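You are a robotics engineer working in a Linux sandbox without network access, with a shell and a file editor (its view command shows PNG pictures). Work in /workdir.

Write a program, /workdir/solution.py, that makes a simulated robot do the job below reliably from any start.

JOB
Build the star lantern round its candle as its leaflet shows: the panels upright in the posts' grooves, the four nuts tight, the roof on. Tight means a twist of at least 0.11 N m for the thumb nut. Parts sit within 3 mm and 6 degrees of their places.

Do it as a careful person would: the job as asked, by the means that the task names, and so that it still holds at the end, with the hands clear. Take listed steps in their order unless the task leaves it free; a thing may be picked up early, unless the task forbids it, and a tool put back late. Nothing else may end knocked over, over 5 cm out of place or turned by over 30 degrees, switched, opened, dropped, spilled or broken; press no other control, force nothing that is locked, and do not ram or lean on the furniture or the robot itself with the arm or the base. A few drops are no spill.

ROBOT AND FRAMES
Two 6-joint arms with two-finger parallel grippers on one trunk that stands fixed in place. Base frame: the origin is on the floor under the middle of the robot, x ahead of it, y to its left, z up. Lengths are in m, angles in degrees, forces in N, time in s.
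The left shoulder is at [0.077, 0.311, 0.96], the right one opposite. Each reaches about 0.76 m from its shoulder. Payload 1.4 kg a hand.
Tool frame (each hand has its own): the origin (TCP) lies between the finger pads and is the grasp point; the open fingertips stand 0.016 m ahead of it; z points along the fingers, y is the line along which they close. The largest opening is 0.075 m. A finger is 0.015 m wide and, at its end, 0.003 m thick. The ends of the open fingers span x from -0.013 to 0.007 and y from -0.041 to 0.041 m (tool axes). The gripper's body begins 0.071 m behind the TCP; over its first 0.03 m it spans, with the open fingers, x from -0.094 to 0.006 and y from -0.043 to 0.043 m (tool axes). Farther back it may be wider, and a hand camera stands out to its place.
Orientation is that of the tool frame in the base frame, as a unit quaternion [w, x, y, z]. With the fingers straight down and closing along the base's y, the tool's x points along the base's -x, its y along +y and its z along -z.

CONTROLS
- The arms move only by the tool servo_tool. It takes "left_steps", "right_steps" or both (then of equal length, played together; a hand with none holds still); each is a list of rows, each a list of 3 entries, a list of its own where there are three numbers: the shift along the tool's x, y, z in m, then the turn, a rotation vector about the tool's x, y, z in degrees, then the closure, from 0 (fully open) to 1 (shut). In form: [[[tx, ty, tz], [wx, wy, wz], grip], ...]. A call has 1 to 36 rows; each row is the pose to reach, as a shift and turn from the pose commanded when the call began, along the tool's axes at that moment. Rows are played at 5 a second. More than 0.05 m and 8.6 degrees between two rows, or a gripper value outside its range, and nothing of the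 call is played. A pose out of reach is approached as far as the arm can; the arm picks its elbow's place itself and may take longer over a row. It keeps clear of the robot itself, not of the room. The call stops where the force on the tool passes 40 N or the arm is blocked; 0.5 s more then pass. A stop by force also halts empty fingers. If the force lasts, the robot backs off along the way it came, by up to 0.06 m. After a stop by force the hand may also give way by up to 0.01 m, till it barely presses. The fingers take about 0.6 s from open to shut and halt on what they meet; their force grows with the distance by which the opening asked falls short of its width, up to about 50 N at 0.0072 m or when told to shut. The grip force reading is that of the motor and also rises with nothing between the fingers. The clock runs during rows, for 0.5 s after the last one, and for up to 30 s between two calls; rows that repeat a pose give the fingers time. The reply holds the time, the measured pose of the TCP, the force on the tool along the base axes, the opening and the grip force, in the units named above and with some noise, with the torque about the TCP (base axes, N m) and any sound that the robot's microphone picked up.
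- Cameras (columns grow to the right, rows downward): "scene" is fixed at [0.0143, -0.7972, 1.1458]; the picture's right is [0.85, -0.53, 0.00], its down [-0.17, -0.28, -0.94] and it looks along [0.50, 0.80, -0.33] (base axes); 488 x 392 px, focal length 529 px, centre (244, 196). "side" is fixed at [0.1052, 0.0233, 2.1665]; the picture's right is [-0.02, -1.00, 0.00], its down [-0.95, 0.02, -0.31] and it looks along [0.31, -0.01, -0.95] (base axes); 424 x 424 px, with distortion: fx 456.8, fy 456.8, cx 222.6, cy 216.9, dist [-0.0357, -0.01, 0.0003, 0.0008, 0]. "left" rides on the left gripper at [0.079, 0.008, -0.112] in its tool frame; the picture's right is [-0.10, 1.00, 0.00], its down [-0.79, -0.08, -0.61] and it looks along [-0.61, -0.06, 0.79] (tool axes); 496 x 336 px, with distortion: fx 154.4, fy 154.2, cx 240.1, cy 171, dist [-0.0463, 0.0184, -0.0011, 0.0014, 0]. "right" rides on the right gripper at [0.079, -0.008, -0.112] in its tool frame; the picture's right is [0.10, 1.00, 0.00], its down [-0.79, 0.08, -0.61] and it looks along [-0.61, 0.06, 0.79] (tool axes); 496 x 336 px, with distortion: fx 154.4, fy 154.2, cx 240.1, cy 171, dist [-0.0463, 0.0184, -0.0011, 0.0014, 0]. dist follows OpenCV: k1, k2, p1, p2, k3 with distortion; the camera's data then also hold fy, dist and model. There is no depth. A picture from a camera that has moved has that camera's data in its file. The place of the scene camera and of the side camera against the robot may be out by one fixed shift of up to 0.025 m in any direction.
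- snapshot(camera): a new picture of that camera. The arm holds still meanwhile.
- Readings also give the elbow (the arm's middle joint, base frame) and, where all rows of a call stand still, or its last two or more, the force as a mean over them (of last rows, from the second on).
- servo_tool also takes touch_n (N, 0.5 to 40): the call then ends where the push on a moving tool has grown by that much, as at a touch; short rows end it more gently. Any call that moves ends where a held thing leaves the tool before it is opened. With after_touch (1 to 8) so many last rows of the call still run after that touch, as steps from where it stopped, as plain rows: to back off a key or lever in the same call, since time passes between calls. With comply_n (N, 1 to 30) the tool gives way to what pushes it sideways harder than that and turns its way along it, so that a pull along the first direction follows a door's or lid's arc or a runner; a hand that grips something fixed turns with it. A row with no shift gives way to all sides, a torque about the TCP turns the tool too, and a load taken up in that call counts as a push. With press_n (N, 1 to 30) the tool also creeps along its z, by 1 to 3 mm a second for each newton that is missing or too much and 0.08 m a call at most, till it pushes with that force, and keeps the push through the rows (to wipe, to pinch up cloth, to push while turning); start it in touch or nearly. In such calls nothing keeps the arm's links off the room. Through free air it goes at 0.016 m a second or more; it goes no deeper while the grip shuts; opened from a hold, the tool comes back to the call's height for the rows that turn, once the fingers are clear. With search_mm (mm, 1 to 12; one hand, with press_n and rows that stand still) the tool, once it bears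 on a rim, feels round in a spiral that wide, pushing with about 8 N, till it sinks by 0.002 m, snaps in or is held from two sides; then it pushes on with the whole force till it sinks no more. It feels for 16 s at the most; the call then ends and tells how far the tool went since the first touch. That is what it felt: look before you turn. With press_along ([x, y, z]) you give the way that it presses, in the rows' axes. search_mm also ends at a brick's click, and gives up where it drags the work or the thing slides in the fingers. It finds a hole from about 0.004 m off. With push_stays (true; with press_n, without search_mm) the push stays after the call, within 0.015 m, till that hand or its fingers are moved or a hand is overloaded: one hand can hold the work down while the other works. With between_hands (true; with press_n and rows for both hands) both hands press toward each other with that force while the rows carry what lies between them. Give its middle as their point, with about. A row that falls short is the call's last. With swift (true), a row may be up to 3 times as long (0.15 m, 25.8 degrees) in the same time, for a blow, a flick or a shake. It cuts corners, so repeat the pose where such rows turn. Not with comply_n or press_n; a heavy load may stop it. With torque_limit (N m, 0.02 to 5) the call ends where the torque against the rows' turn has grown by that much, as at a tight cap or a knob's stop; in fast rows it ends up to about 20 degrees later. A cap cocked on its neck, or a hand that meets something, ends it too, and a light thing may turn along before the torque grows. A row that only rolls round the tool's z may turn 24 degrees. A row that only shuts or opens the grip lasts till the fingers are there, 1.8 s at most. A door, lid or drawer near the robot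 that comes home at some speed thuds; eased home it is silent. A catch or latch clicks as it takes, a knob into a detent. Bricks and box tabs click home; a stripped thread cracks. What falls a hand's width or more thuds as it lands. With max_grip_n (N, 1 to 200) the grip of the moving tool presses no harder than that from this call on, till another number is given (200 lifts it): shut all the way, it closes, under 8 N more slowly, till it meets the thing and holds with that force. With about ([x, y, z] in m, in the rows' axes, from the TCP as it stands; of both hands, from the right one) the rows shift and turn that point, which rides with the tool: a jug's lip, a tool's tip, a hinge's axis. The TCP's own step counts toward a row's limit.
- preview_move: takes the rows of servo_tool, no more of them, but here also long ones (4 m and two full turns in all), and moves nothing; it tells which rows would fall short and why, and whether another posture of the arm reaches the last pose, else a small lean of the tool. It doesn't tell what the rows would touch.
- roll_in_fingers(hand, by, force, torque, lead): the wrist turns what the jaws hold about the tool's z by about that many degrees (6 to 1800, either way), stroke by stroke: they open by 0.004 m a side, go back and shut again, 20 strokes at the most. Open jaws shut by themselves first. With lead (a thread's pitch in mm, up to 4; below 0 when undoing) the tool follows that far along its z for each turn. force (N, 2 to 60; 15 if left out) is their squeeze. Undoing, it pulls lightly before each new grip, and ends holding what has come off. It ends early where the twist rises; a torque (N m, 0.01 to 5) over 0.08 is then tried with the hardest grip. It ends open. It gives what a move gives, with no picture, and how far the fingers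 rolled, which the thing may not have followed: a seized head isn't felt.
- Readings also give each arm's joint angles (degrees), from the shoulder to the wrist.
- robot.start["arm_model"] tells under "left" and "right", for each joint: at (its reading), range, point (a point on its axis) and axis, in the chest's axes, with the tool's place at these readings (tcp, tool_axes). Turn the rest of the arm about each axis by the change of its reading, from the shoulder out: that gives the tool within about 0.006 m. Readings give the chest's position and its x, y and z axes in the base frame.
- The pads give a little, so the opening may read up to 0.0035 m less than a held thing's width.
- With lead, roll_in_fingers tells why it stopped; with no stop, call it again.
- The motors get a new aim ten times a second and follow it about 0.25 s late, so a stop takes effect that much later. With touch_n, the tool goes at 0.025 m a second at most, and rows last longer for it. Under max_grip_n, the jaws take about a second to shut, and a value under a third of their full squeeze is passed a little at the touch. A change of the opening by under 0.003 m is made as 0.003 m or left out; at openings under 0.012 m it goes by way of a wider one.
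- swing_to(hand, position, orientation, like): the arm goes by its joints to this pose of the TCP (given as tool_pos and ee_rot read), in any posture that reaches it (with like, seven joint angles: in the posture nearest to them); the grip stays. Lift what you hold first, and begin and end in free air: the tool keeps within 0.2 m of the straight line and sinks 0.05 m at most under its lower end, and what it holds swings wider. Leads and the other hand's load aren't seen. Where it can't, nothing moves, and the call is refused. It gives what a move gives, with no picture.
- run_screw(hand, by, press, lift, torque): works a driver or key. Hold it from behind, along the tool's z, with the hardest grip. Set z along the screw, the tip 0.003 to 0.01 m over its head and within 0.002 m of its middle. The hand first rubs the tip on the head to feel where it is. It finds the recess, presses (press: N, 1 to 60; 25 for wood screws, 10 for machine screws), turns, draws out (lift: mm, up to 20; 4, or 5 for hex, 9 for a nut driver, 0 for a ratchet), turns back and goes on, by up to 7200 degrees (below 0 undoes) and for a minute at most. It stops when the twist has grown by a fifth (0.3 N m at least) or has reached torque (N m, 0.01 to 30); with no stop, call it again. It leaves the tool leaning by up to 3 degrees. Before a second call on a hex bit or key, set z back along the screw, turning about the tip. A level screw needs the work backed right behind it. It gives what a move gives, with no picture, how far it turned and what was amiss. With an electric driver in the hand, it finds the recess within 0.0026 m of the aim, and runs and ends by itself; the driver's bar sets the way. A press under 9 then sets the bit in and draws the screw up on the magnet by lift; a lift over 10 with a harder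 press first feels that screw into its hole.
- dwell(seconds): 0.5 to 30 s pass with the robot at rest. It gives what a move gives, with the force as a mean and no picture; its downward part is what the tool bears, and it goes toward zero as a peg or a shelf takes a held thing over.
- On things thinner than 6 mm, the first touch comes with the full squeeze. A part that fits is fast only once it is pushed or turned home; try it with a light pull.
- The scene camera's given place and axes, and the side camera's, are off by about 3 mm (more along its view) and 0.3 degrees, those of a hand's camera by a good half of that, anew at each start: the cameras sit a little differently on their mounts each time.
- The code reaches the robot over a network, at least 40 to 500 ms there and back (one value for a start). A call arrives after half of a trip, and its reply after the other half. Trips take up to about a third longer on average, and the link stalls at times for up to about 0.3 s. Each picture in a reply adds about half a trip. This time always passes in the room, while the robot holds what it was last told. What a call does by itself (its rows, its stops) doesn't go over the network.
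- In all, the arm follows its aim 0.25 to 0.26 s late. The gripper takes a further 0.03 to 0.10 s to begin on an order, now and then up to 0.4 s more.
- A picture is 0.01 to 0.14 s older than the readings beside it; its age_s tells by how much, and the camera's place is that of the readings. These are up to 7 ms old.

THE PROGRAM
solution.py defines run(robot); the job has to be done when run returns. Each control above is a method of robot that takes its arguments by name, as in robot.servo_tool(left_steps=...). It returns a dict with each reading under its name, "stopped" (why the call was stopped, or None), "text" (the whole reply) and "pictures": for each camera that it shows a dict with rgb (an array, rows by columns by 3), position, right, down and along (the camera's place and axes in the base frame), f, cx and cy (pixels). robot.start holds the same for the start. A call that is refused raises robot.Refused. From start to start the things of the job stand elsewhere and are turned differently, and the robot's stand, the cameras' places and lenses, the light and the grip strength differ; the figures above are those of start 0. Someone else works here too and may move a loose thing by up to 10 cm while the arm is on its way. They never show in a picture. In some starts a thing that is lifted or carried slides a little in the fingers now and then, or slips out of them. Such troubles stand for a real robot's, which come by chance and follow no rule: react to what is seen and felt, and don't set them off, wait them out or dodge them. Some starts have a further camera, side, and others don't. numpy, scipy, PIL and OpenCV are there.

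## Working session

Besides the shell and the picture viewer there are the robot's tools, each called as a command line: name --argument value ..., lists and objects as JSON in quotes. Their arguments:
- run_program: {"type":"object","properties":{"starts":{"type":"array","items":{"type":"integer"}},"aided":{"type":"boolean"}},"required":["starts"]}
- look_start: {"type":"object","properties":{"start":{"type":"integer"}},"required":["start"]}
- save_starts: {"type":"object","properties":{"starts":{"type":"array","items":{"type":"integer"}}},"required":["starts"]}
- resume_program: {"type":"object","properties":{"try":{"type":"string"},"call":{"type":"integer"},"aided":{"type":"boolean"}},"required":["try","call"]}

Start 0 reads:
t: 0.0
left_tool_pos: [0.2688, 0.4582, 0.9705]
left_ee_rot: [0.002, -0.001, 1.0, 0.007]
left_contact_force: [0.5, -0.1, 0.1]
left_moment: [0.04, 0.0, -0.03]
left_finger_gap: 0.075
left_grip_force: 0.0
left_joint angles: [-31.8, 5.2, 0.0, 101.3, 73.0, 90.6, -31.7]
left_elbow: [0.0969, 0.323, 1.223]
right_tool_pos: [0.2938, -0.1582, 0.9997]
right_ee_rot: [-0.001, -0.001, 1.0, 0.003]
right_contact_force: [0.7, -0.2, -0.1]
right_moment: [0.02, -0.02, 0.0]
right_finger_gap: 0.075
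right_grip_force: 0.0
right_joint angles: [26.9, 8.7, 0.0, 90.7, 80.5, 89.7, 26.8]
right_elbow: [0.1141, -0.2731, 1.2209]
chest position: [-0.0002, 0.0002, 0.96]
chest axes: [[1.0, 0.0, 0.0], [0.0, 1.0, 0.0], [0.0, 0.0, 1.0]]
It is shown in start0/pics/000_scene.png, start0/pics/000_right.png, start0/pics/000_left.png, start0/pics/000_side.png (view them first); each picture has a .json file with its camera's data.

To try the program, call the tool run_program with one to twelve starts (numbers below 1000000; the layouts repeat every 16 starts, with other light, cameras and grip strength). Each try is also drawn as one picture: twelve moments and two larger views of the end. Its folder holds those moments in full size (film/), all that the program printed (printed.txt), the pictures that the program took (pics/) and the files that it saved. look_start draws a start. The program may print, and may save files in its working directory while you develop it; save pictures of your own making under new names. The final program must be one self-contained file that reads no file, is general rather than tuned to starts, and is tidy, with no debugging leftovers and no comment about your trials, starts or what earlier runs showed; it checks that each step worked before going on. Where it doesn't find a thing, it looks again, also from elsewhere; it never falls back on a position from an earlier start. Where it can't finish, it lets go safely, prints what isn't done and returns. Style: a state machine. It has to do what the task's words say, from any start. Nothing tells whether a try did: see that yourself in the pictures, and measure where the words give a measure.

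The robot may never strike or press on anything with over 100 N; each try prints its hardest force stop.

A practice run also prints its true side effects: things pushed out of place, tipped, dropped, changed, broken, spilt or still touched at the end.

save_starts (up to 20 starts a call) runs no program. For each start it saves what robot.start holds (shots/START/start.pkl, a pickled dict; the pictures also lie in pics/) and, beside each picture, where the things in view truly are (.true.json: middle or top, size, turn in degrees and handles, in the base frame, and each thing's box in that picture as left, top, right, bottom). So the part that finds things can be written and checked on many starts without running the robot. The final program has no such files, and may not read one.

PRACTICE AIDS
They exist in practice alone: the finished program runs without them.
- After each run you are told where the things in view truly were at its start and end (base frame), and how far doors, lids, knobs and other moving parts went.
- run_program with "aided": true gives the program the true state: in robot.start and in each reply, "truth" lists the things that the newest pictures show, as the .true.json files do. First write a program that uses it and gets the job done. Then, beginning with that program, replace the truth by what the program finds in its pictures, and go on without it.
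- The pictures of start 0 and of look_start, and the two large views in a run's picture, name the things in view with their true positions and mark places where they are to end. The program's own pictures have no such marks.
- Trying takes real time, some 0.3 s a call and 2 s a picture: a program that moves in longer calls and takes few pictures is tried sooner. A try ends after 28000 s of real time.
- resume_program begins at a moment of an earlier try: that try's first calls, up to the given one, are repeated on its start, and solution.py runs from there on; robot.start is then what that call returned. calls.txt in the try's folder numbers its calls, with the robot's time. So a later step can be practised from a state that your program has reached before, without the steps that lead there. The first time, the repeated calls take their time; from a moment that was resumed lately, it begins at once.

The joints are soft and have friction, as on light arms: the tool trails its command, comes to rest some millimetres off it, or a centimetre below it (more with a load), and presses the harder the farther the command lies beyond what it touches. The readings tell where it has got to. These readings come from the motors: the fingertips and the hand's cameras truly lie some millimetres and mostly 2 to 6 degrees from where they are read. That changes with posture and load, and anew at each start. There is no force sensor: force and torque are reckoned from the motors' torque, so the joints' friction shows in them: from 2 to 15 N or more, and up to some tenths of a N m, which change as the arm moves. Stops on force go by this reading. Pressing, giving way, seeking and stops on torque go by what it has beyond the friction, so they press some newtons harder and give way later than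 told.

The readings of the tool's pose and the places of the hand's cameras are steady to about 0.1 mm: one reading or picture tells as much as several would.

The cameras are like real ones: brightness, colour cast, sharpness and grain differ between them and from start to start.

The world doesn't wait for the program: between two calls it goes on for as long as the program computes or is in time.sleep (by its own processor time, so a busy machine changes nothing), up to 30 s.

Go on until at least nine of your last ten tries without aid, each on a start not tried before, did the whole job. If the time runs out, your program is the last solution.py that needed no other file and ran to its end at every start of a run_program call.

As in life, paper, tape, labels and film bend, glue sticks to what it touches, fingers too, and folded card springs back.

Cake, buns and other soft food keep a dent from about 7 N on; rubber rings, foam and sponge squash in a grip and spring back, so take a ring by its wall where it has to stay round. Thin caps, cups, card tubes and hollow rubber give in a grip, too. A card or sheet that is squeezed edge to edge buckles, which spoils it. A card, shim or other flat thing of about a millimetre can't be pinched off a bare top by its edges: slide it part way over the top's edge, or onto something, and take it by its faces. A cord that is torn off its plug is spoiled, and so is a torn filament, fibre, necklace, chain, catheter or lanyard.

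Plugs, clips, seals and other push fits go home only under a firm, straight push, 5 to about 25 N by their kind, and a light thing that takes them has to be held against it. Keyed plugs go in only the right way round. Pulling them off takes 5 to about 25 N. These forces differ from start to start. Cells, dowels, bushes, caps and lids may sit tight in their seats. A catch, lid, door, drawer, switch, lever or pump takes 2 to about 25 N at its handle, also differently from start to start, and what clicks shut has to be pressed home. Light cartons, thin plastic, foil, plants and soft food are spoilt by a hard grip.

```bash
cd /workdir; ls -laR . | head -60; nproc; free -g; python3 -c "import numpy, scipy, cv2, PIL; print(numpy.__version__, scipy.__version__, cv2.__version__, PIL.__version__)"; python3 --version
```

```text
.:
total 16
drwxr-xr-x  4 agent agent 4096 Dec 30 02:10 .
drwxr-xr-x 22 root  root  4096 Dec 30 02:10 ..
drwxr-xr-x  2 agent agent 4096 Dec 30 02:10 pics
drwxr-xr-x  3 agent agent 4096 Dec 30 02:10 start0

./pics:
total 8
drwxr-xr-x 2 agent agent 4096 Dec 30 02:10 .
drwxr-xr-x 4 agent agent 4096 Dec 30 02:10 ..

./start0:
total 12
drwxr-xr-x 3 agent agent 4096 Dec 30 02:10 .
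drwxr-xr-x 4 agent agent 4096 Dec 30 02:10 ..
drwxr-xr-x 2 agent agent 4096 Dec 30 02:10 pics

./start0/pics:
total 1052
drwxr-xr-x 2 agent agent   4096 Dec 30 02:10 .
drwxr-xr-x 3 agent agent   4096 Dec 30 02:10 ..
-rw-r--r-- 1 agent agent    274 Jan  1  1970 000_left.json
-rw-r--r-- 1 agent agent 215511 Jan  1  1970 000_left.png
-rw-r--r-- 1 agent agent    275 Jan  1  1970 000_right.json
-rw-r--r-- 1 agent agent 272696 Jan  1  1970 000_right.png
-rw-r--r-- 1 agent agent    196 Jan  1  1970 000_scene.json
-rw-r--r-- 1 agent agent 297019 Jan  1  1970 000_scene.png
-rw-r--r-- 1 agent agent    276 Jan  1  1970 000_side.json
-rw-r--r-- 1 agent agent 261483 Jan  1  1970 000_side.png
2
               total        used        free      shared  buff/cache   available
Mem:               3           0           3           0           0           3
Swap:              0           0           0
2.3.5 1.16.1 4.12.0 12.3.0
Python 3.13.15
```

View /workdir/start0/pics/000_scene.png

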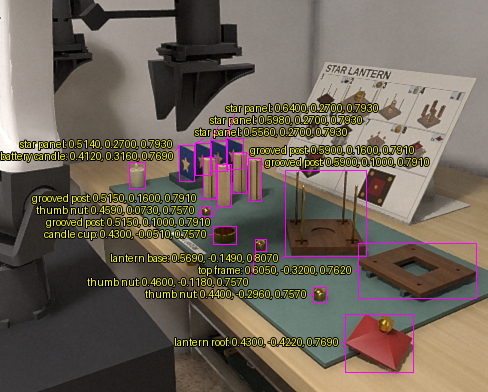

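View /workdir/start0/pics/000_right.png

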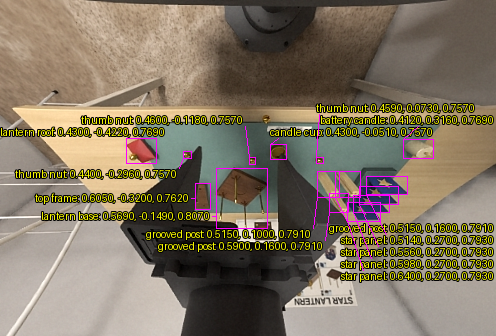

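View /workdir/start0/pics/000_left.png

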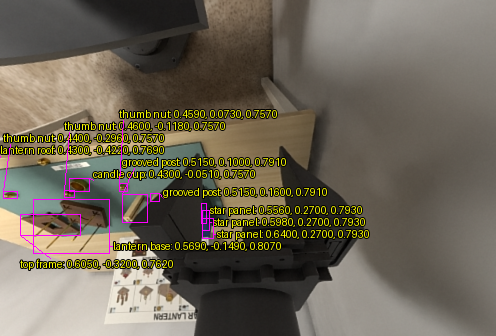

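View /workdir/start0/pics/000_side.png

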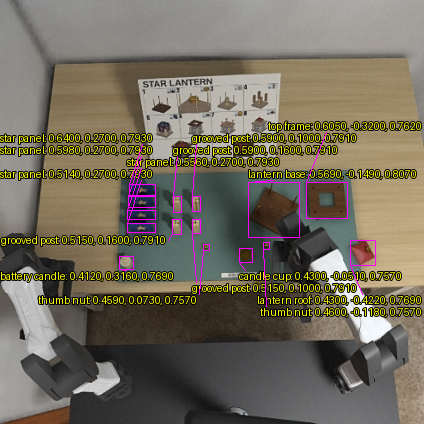

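save_starts --starts '[0,1,2,3,4,5,6,7,8,9,10,11,12,13,14,15]'

```text
shots/0: start.pkl, pics/000_scene.true.json, pics/000_right.true.json, pics/000_left.true.json, pics/000_side.true.json
shots/1: start.pkl, pics/000_scene.true.json, pics/000_right.true.json, pics/000_left.true.json, pics/000_side.true.json
shots/2: start.pkl, pics/000_scene.true.json, pics/000_right.true.json, pics/000_left.true.json, pics/000_side.true.json
shots/3: start.pkl, pics/000_scene.true.json, pics/000_right.true.json, pics/000_left.true.json, pics/000_side.true.json
shots/4: start.pkl, pics/000_scene.true.json, pics/000_right.true.json, pics/000_left.true.json, pics/000_side.true.json
shots/5: start.pkl, pics/000_scene.true.json, pics/000_right.true.json, pics/000_left.true.json, pics/000_side.true.json
shots/6: start.pkl, pics/000_scene.true.json, pics/000_right.true.json, pics/000_left.true.json, pics/000_side.true.json
shots/7: start.pkl, pics/000_scene.true.json, pics/000_right.true.json, pics/000_left.true.json, pics/000_side.true.json
shots/8: start.pkl, pics/000_scene.true.json, pics/000_right.true.json, pics/000_left.true.json, pics/000_side.true.json
shots/9: start.pkl, pics/000_scene.true.json, pics/000_right.true.json, pics/000_left.true.json, pics/000_side.true.json
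shots/10: start.pkl, pics/000_scene.true.json, pics/000_right.true.json, pics/000_left.true.json, pics/000_side.true.json
shots/11: start.pkl, pics/000_scene.true.json, pics/000_right.true.json, pics/000_left.true.json, pics/000_side.true.json
shots/12: start.pkl, pics/000_scene.true.json, pics/000_right.true.json, pics/000_left.true.json, pics/000_side.true.json
shots/13: start.pkl, pics/000_scene.true.json, pics/000_right.true.json, pics/000_left.true.json, pics/000_side.true.json
shots/14: start.pkl, pics/000_scene.true.json, pics/000_right.true.json, pics/000_left.true.json, pics/000_side.true.json
shots/15: start.pkl, pics/000_scene.true.json, pics/000_right.true.json, pics/000_left.true.json, pics/000_side.true.json
```

```bash
cd /workdir; cat start0/pics/*.json; echo
```

```text
{"position": [0.189, 0.4642, 1.083], "right": [0.0972, 0.9952, 0.0139], "down": [0.7847, -0.0852, 0.614], "along": [0.6122, -0.0488, -0.7892], "f": 154.4, "cx": 240.1, "cy": 171.0, "fy": 154.2, "dist": [-0.0463, 0.0184, -0.0011, 0.0014, 0], "model": "radial", "age_s": 0.03}{"position": [0.2156, -0.1667, 1.1125], "right": [-0.098, 0.9952, 0.0048], "down": [0.787, 0.0745, 0.6125], "along": [0.6092, 0.0637, -0.7905], "f": 154.4, "cx": 240.1, "cy": 171.0, "fy": 154.2, "dist": [-0.0463, 0.0184, -0.0011, 0.0014, 0], "model": "radial", "age_s": 0.03}{"position": [0.0143, -0.7972, 1.1458], "right": [0.8481, -0.5298, 0.0], "down": [-0.1748, -0.2799, -0.944], "along": [0.5002, 0.8006, -0.33], "f": 529.1, "cx": 244.0, "cy": 196.0, "age_s": 0.077}{"position": [0.1052, 0.0233, 2.1665], "right": [-0.0216, -0.9998, 0.0], "down": [-0.9507, 0.0206, -0.3094], "along": [0.3093, -0.0067, -0.9509], "f": 456.8, "cx": 222.6, "cy": 216.9, "fy": 456.8, "dist": [-0.0357, -0.01, 0.0003, 0.0008, 0], "model": "radial",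 "age_s": 0.083}
```

```bash
cd /workdir; ls shots/0 shots/0/pics; cat shots/0/pics/000_scene.true.json; echo; python3 -c "
import pickle
d=pickle.load(open('shots/0/start.pkl','rb'))
for k,v in d.items():
    if k=='pictures':
        for c,p in v.items(): print(c,{a:(b if a!='rgb' else b.shape) for a,b in p.items()})
    else: print(k,repr(v))
"
```

```text
shots/0:
pics
start.pkl

shots/0/pics:
000_left.json
000_left.png
000_left.true.json
000_right.json
000_right.png
000_right.true.json
000_scene.json
000_scene.png
000_scene.true.json
000_side.json
000_side.png
000_side.true.json
{"time_s": 0.0, "things": [{"name": "lantern base", "centre": [0.569, -0.149, 0.807], "size": [0.12, 0.12, 0.116], "yaw": -121.0, "tilt": 0, "foot_top_z": [0.749, 0.865], "box": [285, 170, 366, 256]}, {"name": "candle cup", "centre": [0.43, -0.051, 0.757], "size": [0.04, 0.04, 0.016], "yaw": -159.0, "tilt": 0, "foot_top_z": [0.749, 0.765], "box": [213, 226, 236, 244]}, {"name": "battery candle", "centre": [0.412, 0.316, 0.769], "size": [0.034, 0.034, 0.04], "yaw": -164.0, "tilt": 0, "foot_top_z": [0.749, 0.789], "box": [129, 162, 145, 188]}, {"name": "grooved post", "centre": [0.515, 0.16, 0.791], "size": [0.02, 0.02, 0.085], "yaw": -90.0, "tilt": 0, "foot_top_z": [0.749, 0.834], "box": [203, 157, 216, 199]}, {"name": "star panel", "centre": [0.514, 0.27, 0.793], "size": [0.072, 0.004, 0.08], "yaw": -90.0, "tilt": 3, "foot_top_z": [0.753, 0.833], "box": [179, 145, 194, 181]}, {"name": "grooved post", "centre": [0.515, 0.1, 0.791], "size": [0.02, 0.02, 0.085], "yaw": 0.0, "tilt": 0, "foot_top_z": [0.749, 0.834], "box": [217, 164, 231, 207]}, {"name": "star panel", "centre": [0.556, 0.27, 0.793], "size": [0.072, 0.004, 0.08], "yaw": -90.0, "tilt": 3, "foot_top_z": [0.753, 0.833], "box": [195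, 143, 211, 175]}, {"name": "grooved post", "centre": [0.59, 0.16, 0.791], "size": [0.02, 0.02, 0.085], "yaw": -90.0, "tilt": 0, "foot_top_z": [0.749, 0.834], "box": [233, 152, 246, 193]}, {"name": "star panel", "centre": [0.598, 0.27, 0.793], "size": [0.072, 0.004, 0.08], "yaw": -90.0, "tilt": 3, "foot_top_z": [0.753, 0.833], "box": [210, 140, 227, 171]}, {"name": "grooved post", "centre": [0.59, 0.1, 0.791], "size": [0.02, 0.02, 0.085], "yaw": -180.0, "tilt": 0, "foot_top_z": [0.749, 0.834], "box": [248, 158, 261, 201]}, {"name": "star panel", "centre": [0.64, 0.27, 0.793], "size": [0.072, 0.004, 0.08], "yaw": -90.0, "tilt": 3, "foot_top_z": [0.753, 0.833], "box": [226, 138, 243, 169]}, {"name": "top frame", "centre": [0.605, -0.32, 0.762], "size": [0.12, 0.12, 0.008], "yaw": -90.0, "tilt": 0, "foot_top_z": [0.758, 0.766], "box": [358, 243, 476, 298]}, {"name": "lantern roof", "centre": [0.43, -0.422, 0.769], "size": [0.062, 0.062, 0.044], "yaw": -155.0, "tilt": 14, "foot_top_z": [0.737, 0.8], "box": [345, 314, 413, 372]}, {"name": "thumb nut", "centre": [0.44, -0.296, 0.757], "size": [0.018, 0.018, 0.016], "yaw": 120.0, "tilt": 0, "foot_top_z": [0.749, 0.765], "box": [313, 287, 326, 302]}, {"name": "thumb nut", "centre": [0.46, -0.118, 0.757], "size": [0.018, 0.018, 0.016], "yaw": -100.0, "tilt": 0, "foot_top_z": [0.749, 0.765], "box": [255, 239, 266, 251]}, {"name": "thumb nut", "centre": [0.459, 0.073, 0.757], "size": [0.018, 0.018, 0.016], "yaw": 152.0, "tilt": 0, "foot_top_z": [0.749, 0.765], "box": [201, 206, 211, 216]}]}
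stopped None
text 't: 0.0\nleft_tool_pos: [0.2688, 0.4582, 0.9705]\nleft_ee_rot: [0.002, -0.001, 1.0, 0.007]\nleft_contact_force: [0.5, -0.1, 0.1]\nleft_moment: [0.04, 0.0, -0.03]\nleft_finger_gap: 0.075\nleft_grip_force: 0.0\nleft_joint angles: [-31.8, 5.2, 0.0, 101.3, 73.0, 90.6, -31.7]\nleft_elbow: [0.0969, 0.323, 1.223]\nright_tool_pos: [0.2938, -0.1582, 0.9997]\nright_ee_rot: [-0.001, -0.001, 1.0, 0.003]\nright_contact_force: [0.7, -0.2, -0.1]\nright_moment: [0.02, -0.02, 0.0]\nright_finger_gap: 0.075\nright_grip_force: 0.0\nright_joint angles: [26.9, 8.7, 0.0, 90.7, 80.5, 89.7, 26.8]\nright_elbow: [0.1141, -0.2731, 1.2209]\nchest position: [-0.0002, 0.0002, 0.96]\nchest axes: [[1.0, 0.0, 0.0], [0.0, 1.0, 0.0], [0.0, 0.0, 1.0]]'
t 0.0
left_tool_pos [0.2688, 0.4582, 0.9705]
left_ee_rot [0.002, -0.001, 1.0, 0.007]
left_contact_force [0.5, -0.1, 0.1]
left_moment [0.04, 0.0, -0.03]
left_finger_gap 0.075
left_grip_force 0.0
left_joint angles [-31.8, 5.2, 0.0, 101.3, 73.0, 90.6, -31.7]
left_elbow [0.0969, 0.323, 1.223]
right_tool_pos [0.2938, -0.1582, 0.9997]
right_ee_rot [-0.001, -0.001, 1.0, 0.003]
right_contact_force [0.7, -0.2, -0.1]
right_moment [0.02, -0.02, 0.0]
right_finger_gap 0.075
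right_grip_force 0.0
right_joint angles [26.9, 8.7, 0.0, 90.7, 80.5, 89.7, 26.8]
right_elbow [0.1141, -0.2731, 1.2209]
chest position [-0.0002, 0.0002, 0.96]
chest axes [[1.0, 0.0, 0.0], [0.0, 1.0, 0.0], [0.0, 0.0, 1.0]]
scene {'position': array([ 0.0143, -0.7972,  1.1458]), 'right': array([ 0.8481, -0.5298,  0.    ]), 'down': array([-0.1748, -0.2799, -0.944 ]), 'along': array([ 0.5002,  0.8006, -0.33  ]), 'f': 529.1, 'cx': 244.0, 'cy': 196.0, 'age_s': 0.077, 'rgb': (392, 488, 3)}
right {'position': array([ 0.2156, -0.1667,  1.1125]), 'right': array([-0.098 ,  0.9952,  0.0048]), 'down': array([0.787 , 0.0745, 0.6125]), 'along': array([ 0.6092,  0.0637, -0.7905]), 'f': 154.4, 'cx': 240.1, 'cy': 171.0, 'fy': 154.2, 'dist': array([-0.0463,  0.0184, -0.0011,  0.0014,  0.    ]), 'model': 'radial', 'age_s': 0.03, 'rgb': (336, 496, 3)}
left {'position': array([0.189 , 0.4642, 1.083 ]), 'right': array([0.0972, 0.9952, 0.0139]), 'down': array([ 0.7847, -0.0852,  0.614 ]), 'along': array([ 0.6122, -0.0488, -0.7892]), 'f': 154.4, 'cx': 240.1, 'cy': 171.0, 'fy': 154.2, 'dist': array([-0.0463,  0.0184, -0.0011,  0.0014,  0.    ]), 'model': 'radial', 'age_s': 0.03, 'rgb': (336, 496, 3)}
side {'position': array([0.1052, 0.0233, 2.1665]), 'right': array([-0.0216, -0.9998,  0.    ]), 'down': array([-0.9507,  0.0206, -0.3094]), 'along': array([ 0.3093, -0.0067, -0.9509]), 'f': 456.8, 'cx': 222.6, 'cy': 216.9, 'fy': 456.8, 'dist': array([-0.0357, -0.01  ,  0.0003,  0.0008,  0.    ]), 'model': 'radial', 'age_s': 0.083, 'rgb': (424, 424, 3)}
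arm_model {'left': {'at': [-31.75, 5.2, 0.0, 101.29, 72.97, 90.6, -31.67], 'range': [[-148.0, 173.0], [-88.0, 118.0], [0.0, 0.0], [2.0, 175.0], [-88.0, 88.0], [2.0, 178.0], [-118.0, 118.0]], 'point': [[0.06, 0.3, -0.0409], [0.077, 0.3105, 0.0], [0.077, 0.3105, 0.0], [0.0973, 0.3231, 0.2629], [0.3116, 0.4557, 0.2509], [0.3458, 0.4769, 0.1773], [0.3123, 0.4566, 0.1416]], 'axis': [[0.0, 0.0, -1.0], [-0.5263, 0.8503, 0.0], [0.0, 0.0, 0.0], [-0.5263, 0.8503, 0.0], [-0.5263, 0.8503, 0.0], [0.8503, 0.5262, 0.0096], [-0.0027, -0.0139, 0.9999]], 'slides': [False, False, False, False, False, False, False], 'tcp': [0.2686, 0.4583, 0.0105], 'tool_axes': [[-1.0, -0.0015, -0.0027], [-0.0015, 0.9999, 0.0139], [0.0027, 0.0139, -0.9999]]}, 'right': {'at': [26.89, 8.74, 0.0, 90.7, 80.49, 89.71, 26.83], 'range': [[-148.0, 173.0], [-88.0, 118.0], [0.0, 0.0], [2.0, 175.0], [-88.0, 88.0], [2.0, 178.0], [-118.0, 118.0]], 'point': [[0.06, -0.3, -0.0409], [0.0778, -0.2909, 0.0], [0.0778, -0.2909, 0.0], [0.1136, -0.2728, 0.2609], [0.3379, -0.159, 0.2799], [0.3732, -0.1411, 0.206], [0.338, -0.1588, 0.1706]], 'axis': [[0.0, 0.0, 1.0], [-0.4523, 0.8919, 0.0], [0.0, 0.0, 0.0], [-0.4523, 0.8919, 0.0], [-0.4523, 0.8919, 0.0], [-0.8919, -0.4523, -0.0012], [-0.0012, 0.005, -1.0]], 'slides': [False, False, False, False, False, False, False], 'tcp': [0.2938, -0.1582, 0.0397], 'tool_axes': [[-1.0, -0.0011, 0.0012], [-0.0011, 1.0, 0.005], [-0.0012, 0.005, -1.0]]}}
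```

```bash
cd /workdir; mkdir -p tools view; cat > tools/tr.py <<'E'
import json,glob,pickle,sys
import numpy as np
for s in range(16):
    T={}
    for f in glob.glob(f'shots/{s}/pics/*.true.json'):
        for t in json.load(open(f))['things']:
            T[(t['name'],tuple(t['centre']))]=t
    d=pickle.load(open(f'shots/{s}/start.pkl','rb'))
    print('== start',s,list(d['pictures']),d['left_tool_pos'],d['right_tool_pos'],d['chest position'],d['chest axes'][0], d['pictures']['scene']['position'],d['pictures']['scene']['f'])
    for k in sorted(T):
        t=T[k]; print('  ',t['name'],t['centre'],t['size'],t['yaw'],t['tilt'],t['foot_top_z'],{a:b for a,b in t.items() if a not in('name','centre','size','yaw','tilt','foot_top_z','box')} or '')
E
python3 tools/tr.py | head -90
```

```text
== start 0 ['scene', 'right', 'left', 'side'] [0.2688, 0.4582, 0.9705] [0.2938, -0.1582, 0.9997] [-0.0002, 0.0002, 0.96] [1.0, 0.0, 0.0] [ 0.0143 -0.7972  1.1458] 529.1
   battery candle [0.412, 0.316, 0.769] [0.034, 0.034, 0.04] -164.0 0 [0.749, 0.789] 
   candle cup [0.43, -0.051, 0.757] [0.04, 0.04, 0.016] -159.0 0 [0.749, 0.765] 
   grooved post [0.515, 0.1, 0.791] [0.02, 0.02, 0.085] 0.0 0 [0.749, 0.834] 
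   grooved post [0.515, 0.16, 0.791] [0.02, 0.02, 0.085] -90.0 0 [0.749, 0.834] 
   grooved post [0.59, 0.1, 0.791] [0.02, 0.02, 0.085] -180.0 0 [0.749, 0.834] 
   grooved post [0.59, 0.16, 0.791] [0.02, 0.02, 0.085] -90.0 0 [0.749, 0.834] 
   lantern base [0.569, -0.149, 0.807] [0.12, 0.12, 0.116] -121.0 0 [0.749, 0.865] 
   lantern roof [0.43, -0.422, 0.769] [0.062, 0.062, 0.044] -155.0 14 [0.737, 0.8] 
   star panel [0.514, 0.27, 0.793] [0.072, 0.004, 0.08] -90.0 3 [0.753, 0.833] 
   star panel [0.556, 0.27, 0.793] [0.072, 0.004, 0.08] -90.0 3 [0.753, 0.833] 
   star panel [0.598, 0.27, 0.793] [0.072, 0.004, 0.08] -90.0 3 [0.753, 0.833] 
   star panel [0.64, 0.27, 0.793] [0.072, 0.004, 0.08] -90.0 3 [0.753, 0.833] 
   thumb nut [0.44, -0.296, 0.757] [0.018, 0.018, 0.016] 120.0 0 [0.749, 0.765] 
   thumb nut [0.459, 0.073, 0.757] [0.018, 0.018, 0.016] 152.0 0 [0.749, 0.765] 
   thumb nut [0.46, -0.118, 0.757] [0.018, 0.018, 0.016] -100.0 0 [0.749, 0.765] 
   top frame [0.605, -0.32, 0.762] [0.12, 0.12, 0.008] -90.0 0 [0.758, 0.766] 
== start 1 ['scene', 'right', 'left', 'side'] [0.2959, 0.3527, 1.022] [0.2721, -0.0106, 0.9721] [-0.0001, -0.0002, 0.96] [1.0, 0.0, 0.0] [ 0.1256 -0.6291  1.1529] 514.4
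   battery candle [0.353, 0.424, 0.769] [0.034, 0.034, 0.04] -132.0 0 [0.749, 0.789] 
   candle cup [0.43, 0.345, 0.757] [0.04, 0.04, 0.016] -149.0 0 [0.749, 0.765] 
   grooved post [0.514, 0.323, 0.791] [0.02, 0.02, 0.085] -88.0 0 [0.749, 0.834] 
   grooved post [0.516, 0.263, 0.791] [0.02, 0.02, 0.085] 2.0 0 [0.749, 0.834] 
   grooved post [0.589, 0.325, 0.791] [0.02, 0.02, 0.085] -88.0 0 [0.749, 0.834] 
   grooved post [0.591, 0.265, 0.791] [0.02, 0.02, 0.085] -178.0 0 [0.749, 0.834] 
   lantern base [0.569, 0.148, 0.807] [0.12, 0.12, 0.116] -107.0 0 [0.749, 0.865] 
   lantern roof [0.419, -0.206, 0.771] [0.062, 0.062, 0.044] 177.0 0 [0.749, 0.793] 
   star panel [0.51, 0.433, 0.793] [0.072, 0.004, 0.08] -88.0 3 [0.753, 0.833] 
   star panel [0.552, 0.434, 0.793] [0.072, 0.004, 0.08] -88.0 3 [0.753, 0.833] 
   star panel [0.594, 0.435, 0.793] [0.072, 0.004, 0.08] -88.0 3 [0.753, 0.833] 
   star panel [0.636, 0.436, 0.793] [0.072, 0.004, 0.08] -88.0 3 [0.753, 0.833] 
   thumb nut [0.372, 0.289, 0.757] [0.018, 0.018, 0.016] -92.0 0 [0.749, 0.765] 
   thumb nut [0.429, 0.239, 0.757] [0.018, 0.018, 0.016] -2.0 0 [0.749, 0.765] 
   thumb nut [0.509, 0.046, 0.757] [0.018, 0.018, 0.016] 55.0 0 [0.749, 0.765] 
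   top frame [0.618, -0.154, 0.762] [0.12, 0.12, 0.008] -88.0 0 [0.758, 0.766] 
== start 2 ['scene', 'right', 'left', 'side'] [0.242, 0.4882, 0.9699] [0.2533, -0.1033, 1.0149] [0.0001, 0.0, 0.9602] [1.0, 0.0, 0.0] [ 0.1564 -0.7907  1.1342] 469.0
   battery candle [0.615, 0.444, 0.756] [0.034, 0.034, 0.04] 9.0 90 [0.736, 0.777] 
   candle cup [0.326, 0.25, 0.757] [0.04, 0.04, 0.016] -21.0 0 [0.749, 0.765] 
   grooved post [0.465, 0.15, 0.791] [0.02, 0.02, 0.085] 0.0 0 [0.749, 0.834] 
   grooved post [0.465, 0.21, 0.791] [0.02, 0.02, 0.085] -90.0 0 [0.749, 0.834] 
   grooved post [0.54, 0.15, 0.791] [0.02, 0.02, 0.085] -180.0 0 [0.749, 0.834] 
   grooved post [0.54, 0.21, 0.791] [0.02, 0.02, 0.085] -90.0 0 [0.749, 0.834] 
   lantern base [0.505, 0.02, 0.807] [0.12, 0.12, 0.116] -90.0 0 [0.749, 0.865] 
   lantern roof [0.424, -0.239, 0.771] [0.062, 0.062, 0.044] 10.0 0 [0.749, 0.793] 
   star panel [0.464, 0.32, 0.793] [0.072, 0.004, 0.08] -90.0 3 [0.753, 0.833] 
   star panel [0.506, 0.32, 0.793] [0.072, 0.004, 0.08] -90.0 3 [0.753, 0.833] 
   star panel [0.548, 0.32, 0.793] [0.072, 0.004, 0.08] -90.0 3 [0.753, 0.833] 
   star panel [0.59, 0.32, 0.793] [0.072, 0.004, 0.08] -90.0 3 [0.753, 0.833] 
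   thumb nut [0.325, 0.122, 0.757] [0.018, 0.018, 0.016] -109.0 0 [0.749, 0.765] 
   thumb nut [0.438, -0.31, 0.757] [0.018, 0.018, 0.016] 167.0 0 [0.749, 0.765] 
   thumb nut [0.46, -0.075, 0.757] [0.018, 0.018, 0.016] 167.0 0 [0.749, 0.765] 
   top frame [0.555, -0.27, 0.762] [0.12, 0.12, 0.008] -90.0 0 [0.758, 0.766] 
== start 3 ['scene', 'right', 'left', 'side'] [0.2528, 0.4757, 1.0275] [0.257, -0.0916, 1.0215] [-0.0001, 0.0, 0.9601] [1.0, 0.0, 0.0] [ 0.1216 -1.0769  1.3279] 538.5
   battery candle [0.393, 0.315, 0.769] [0.034, 0.034, 0.04] 117.0 0 [0.749, 0.789] 
   candle cup [0.299, 0.091, 0.755] [0.04, 0.04, 0.016] -144.0 24 [0.736, 0.773] 
   grooved post [0.464, 0.177, 0.791] [0.02, 0.02, 0.085] -89.0 0 [0.749, 0.834] 
   grooved post [0.465, 0.117, 0.791] [0.02, 0.02, 0.085] 1.0 0 [0.749, 0.834] 
   grooved post [0.539, 0.178, 0.791] [0.02, 0.02, 0.085] -89.0 0 [0.749, 0.834] 
   grooved post [0.54, 0.118, 0.791] [0.02, 0.02, 0.085] -179.0 0 [0.749, 0.834] 
   lantern base [0.522, 0.017, 0.807] [0.12, 0.12, 0.116] -17.0 0 [0.749, 0.865] 
   lantern roof [0.329, -0.203, 0.771] [0.062, 0.062, 0.044] 108.0 0 [0.749, 0.793] 
   star panel [0.461, 0.287, 0.793] [0.072, 0.004, 0.08] -89.0 3 [0.753, 0.833] 
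   star panel [0.503, 0.287, 0.793] [0.072, 0.004, 0.08] -89.0 3 [0.753, 0.833] 
   star panel [0.545, 0.288, 0.793] [0.072, 0.004, 0.08] -89.0 3 [0.753, 0.833] 
   star panel [0.587, 0.289, 0.793] [0.072, 0.004, 0.08] -89.0 3 [0.753, 0.833] 
   thumb nut [0.335, -0.317, 0.757] [0.018, 0.018, 0.016] 55.0 0 [0.749, 0.765] 
   thumb nut [0.468, -0.215, 0.757] [0.018, 0.018, 0.016] 101.0 0 [0.749, 0.765] 
   thumb nut [0.471, -0.131, 0.757] [0.018, 0.018, 0.016] -86.0 0 [0.749, 0.765] 
   top frame [0.563, -0.302, 0.762] [0.12, 0.12, 0.008] -89.0 0 [0.758, 0.766] 
== start 4 ['scene', 'right', 'left', 'side'] [0.3419, 0.3336, 0.9722] [0.2987, -0.3992, 0.9702] [0.0, 0.0001, 0.9598] [1.0, 0.0, 0.0] [-0.213  -0.9862  1.1702] 538.5
   battery candle [0.363, 0.113, 0.769] [0.034, 0.034, 0.04] 91.0 0 [0.749, 0.789] 
   candle cup [0.45, -0.07, 0.757] [0.04, 0.04, 0.016] -8.0 0 [0.749, 0.765] 
   grooved post [0.512, 0.253, 0.791] [0.02, 0.02, 0.085] 0.0 0 [0.749, 0.834] 
   grooved post [0.512, 0.313, 0.791] [0.02, 0.02, 0.085] -90.0 0 [0.749, 0.834] 
   grooved post [0.587, 0.253, 0.791] [0.02, 0.02, 0.085] 180.0 0 [0.749, 0.834] 
   grooved post [0.587, 0.313, 0.791] [0.02, 0.02, 0.085] -90.0 0 [0.749, 0.834] 
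   lantern base [0.475, 0.14, 0.807] [0.12, 0.12, 0.116] 151.0 0 [0.749, 0.865] 
   lantern roof [0.411, -0.238, 0.771] [0.062, 0.062, 0.044] -88.0 0 [0.749, 0.793] 
   star panel [0.511, 0.423, 0.793] [0.072, 0.004, 0.08] -90.0 3 [0.753, 0.833] 
   star panel [0.553, 0.423, 0.793] [0.072, 0.004, 0.08] -90.0 3 [0.753, 0.833] 
   star panel [0.595, 0.423, 0.793] [0.072, 0.004, 0.08] -90.0 3 [0.753, 0.833] 
   star panel [0.637, 0.423, 0.793] [0.072, 0.004, 0.08] -90.0 3 [0.753, 0.833] 
   thumb nut [0.414, -0.143, 0.757] [0.018, 0.018, 0.016] 160.0 0 [0.749, 0.765] 
   thumb nut [0.525, 0.007, 0.757] [0.018, 0.018, 0.016] -149.0 0 [0.749, 0.765] 
   thumb nut [0.564, 0.02, 0.757] [0.018, 0.018, 0.016] 47.0 0 [0.749, 0.765] 
   top frame [0.601, -0.167, 0.762] [0.12, 0.12, 0.008] -90.0 0 [0.758, 0.766] 
== start 5 ['scene', 'right', 'left', 'side'] [0.2161, 0.5119, 1.0107] [0.2701, -0.0379, 0.9721] [0.0002, -0.0, 0.96] [1.0, 0.0, 0.0] [ 0.2775 -0.7227  1.2   ] 426.1
   battery candle [0.401, 0.133, 0.769] [0.034, 0.034, 0.04] 63.0 0 [0.749, 0.789] 
   candle cup [0.365, 0.05, 0.757] [0.04, 0.04, 0.016] -27.0 0 [0.749, 0.765] 
   grooved post [0.515, 0.25, 0.791] [0.02, 0.02, 0.085] 0.0 0 [0.749, 0.834] 
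   grooved post [0.515, 0.31, 0.791] [0.02, 0.02, 0.085] -90.0 0 [0.749, 0.834] Traceback (most recent call last):
  File "/workdir/tools/tr.py", line 11, in <module>
    t=T[k]; print('  ',t['name'],t['centre'],t['size'],t['yaw'],t['tilt'],t['foot_top_z'],{a:b for a,b in t.items() if a not in('name','centre','size','yaw','tilt','foot_top_z','box')} or '')
            ~~~~~^^^^^^^^^^^^^^^^^^^^^^^^^^^^^^^^^^^^^^^^^^^^^^^^^^^^^^^^^^^^^^^^^^^^^^^^^^^^^^^^^^^^^^^^^^^^^^^^^^^^^^^^^^^^^^^^^^^^^^^^^^^^^^^^^^^^^^^^^^^^^^^^^^^^^^^^^^^^^^^^^^^^^^^^^^^^^^
BrokenPipeError: [Errno 32] Broken pipe
```

```bash
cd /workdir; python3 -c "
from PIL import Image
import numpy as np
ims=[Image.open(f'shots/{s}/pics/000_scene.png').convert('RGB') for s in range(16)]
print([i.size for i in ims])
for k in range(2):
  W=Image.new('RGB',(4*500,2*420))
  for i in range(8):
    im=ims[k*8+i]; im.thumbnail((500,420)); W.paste(im,((i%4)*500,(i//4)*420))
  W.save(f'view/sc{k}.png')
"
```

```text
[(488, 392), (488, 392), (488, 392), (488, 392), (488, 392), (488, 392), (488, 392), (488, 392), (488, 392), (488, 392), (488, 392), (488, 392), (488, 392), (488, 392), (488, 392), (488, 392)]
```

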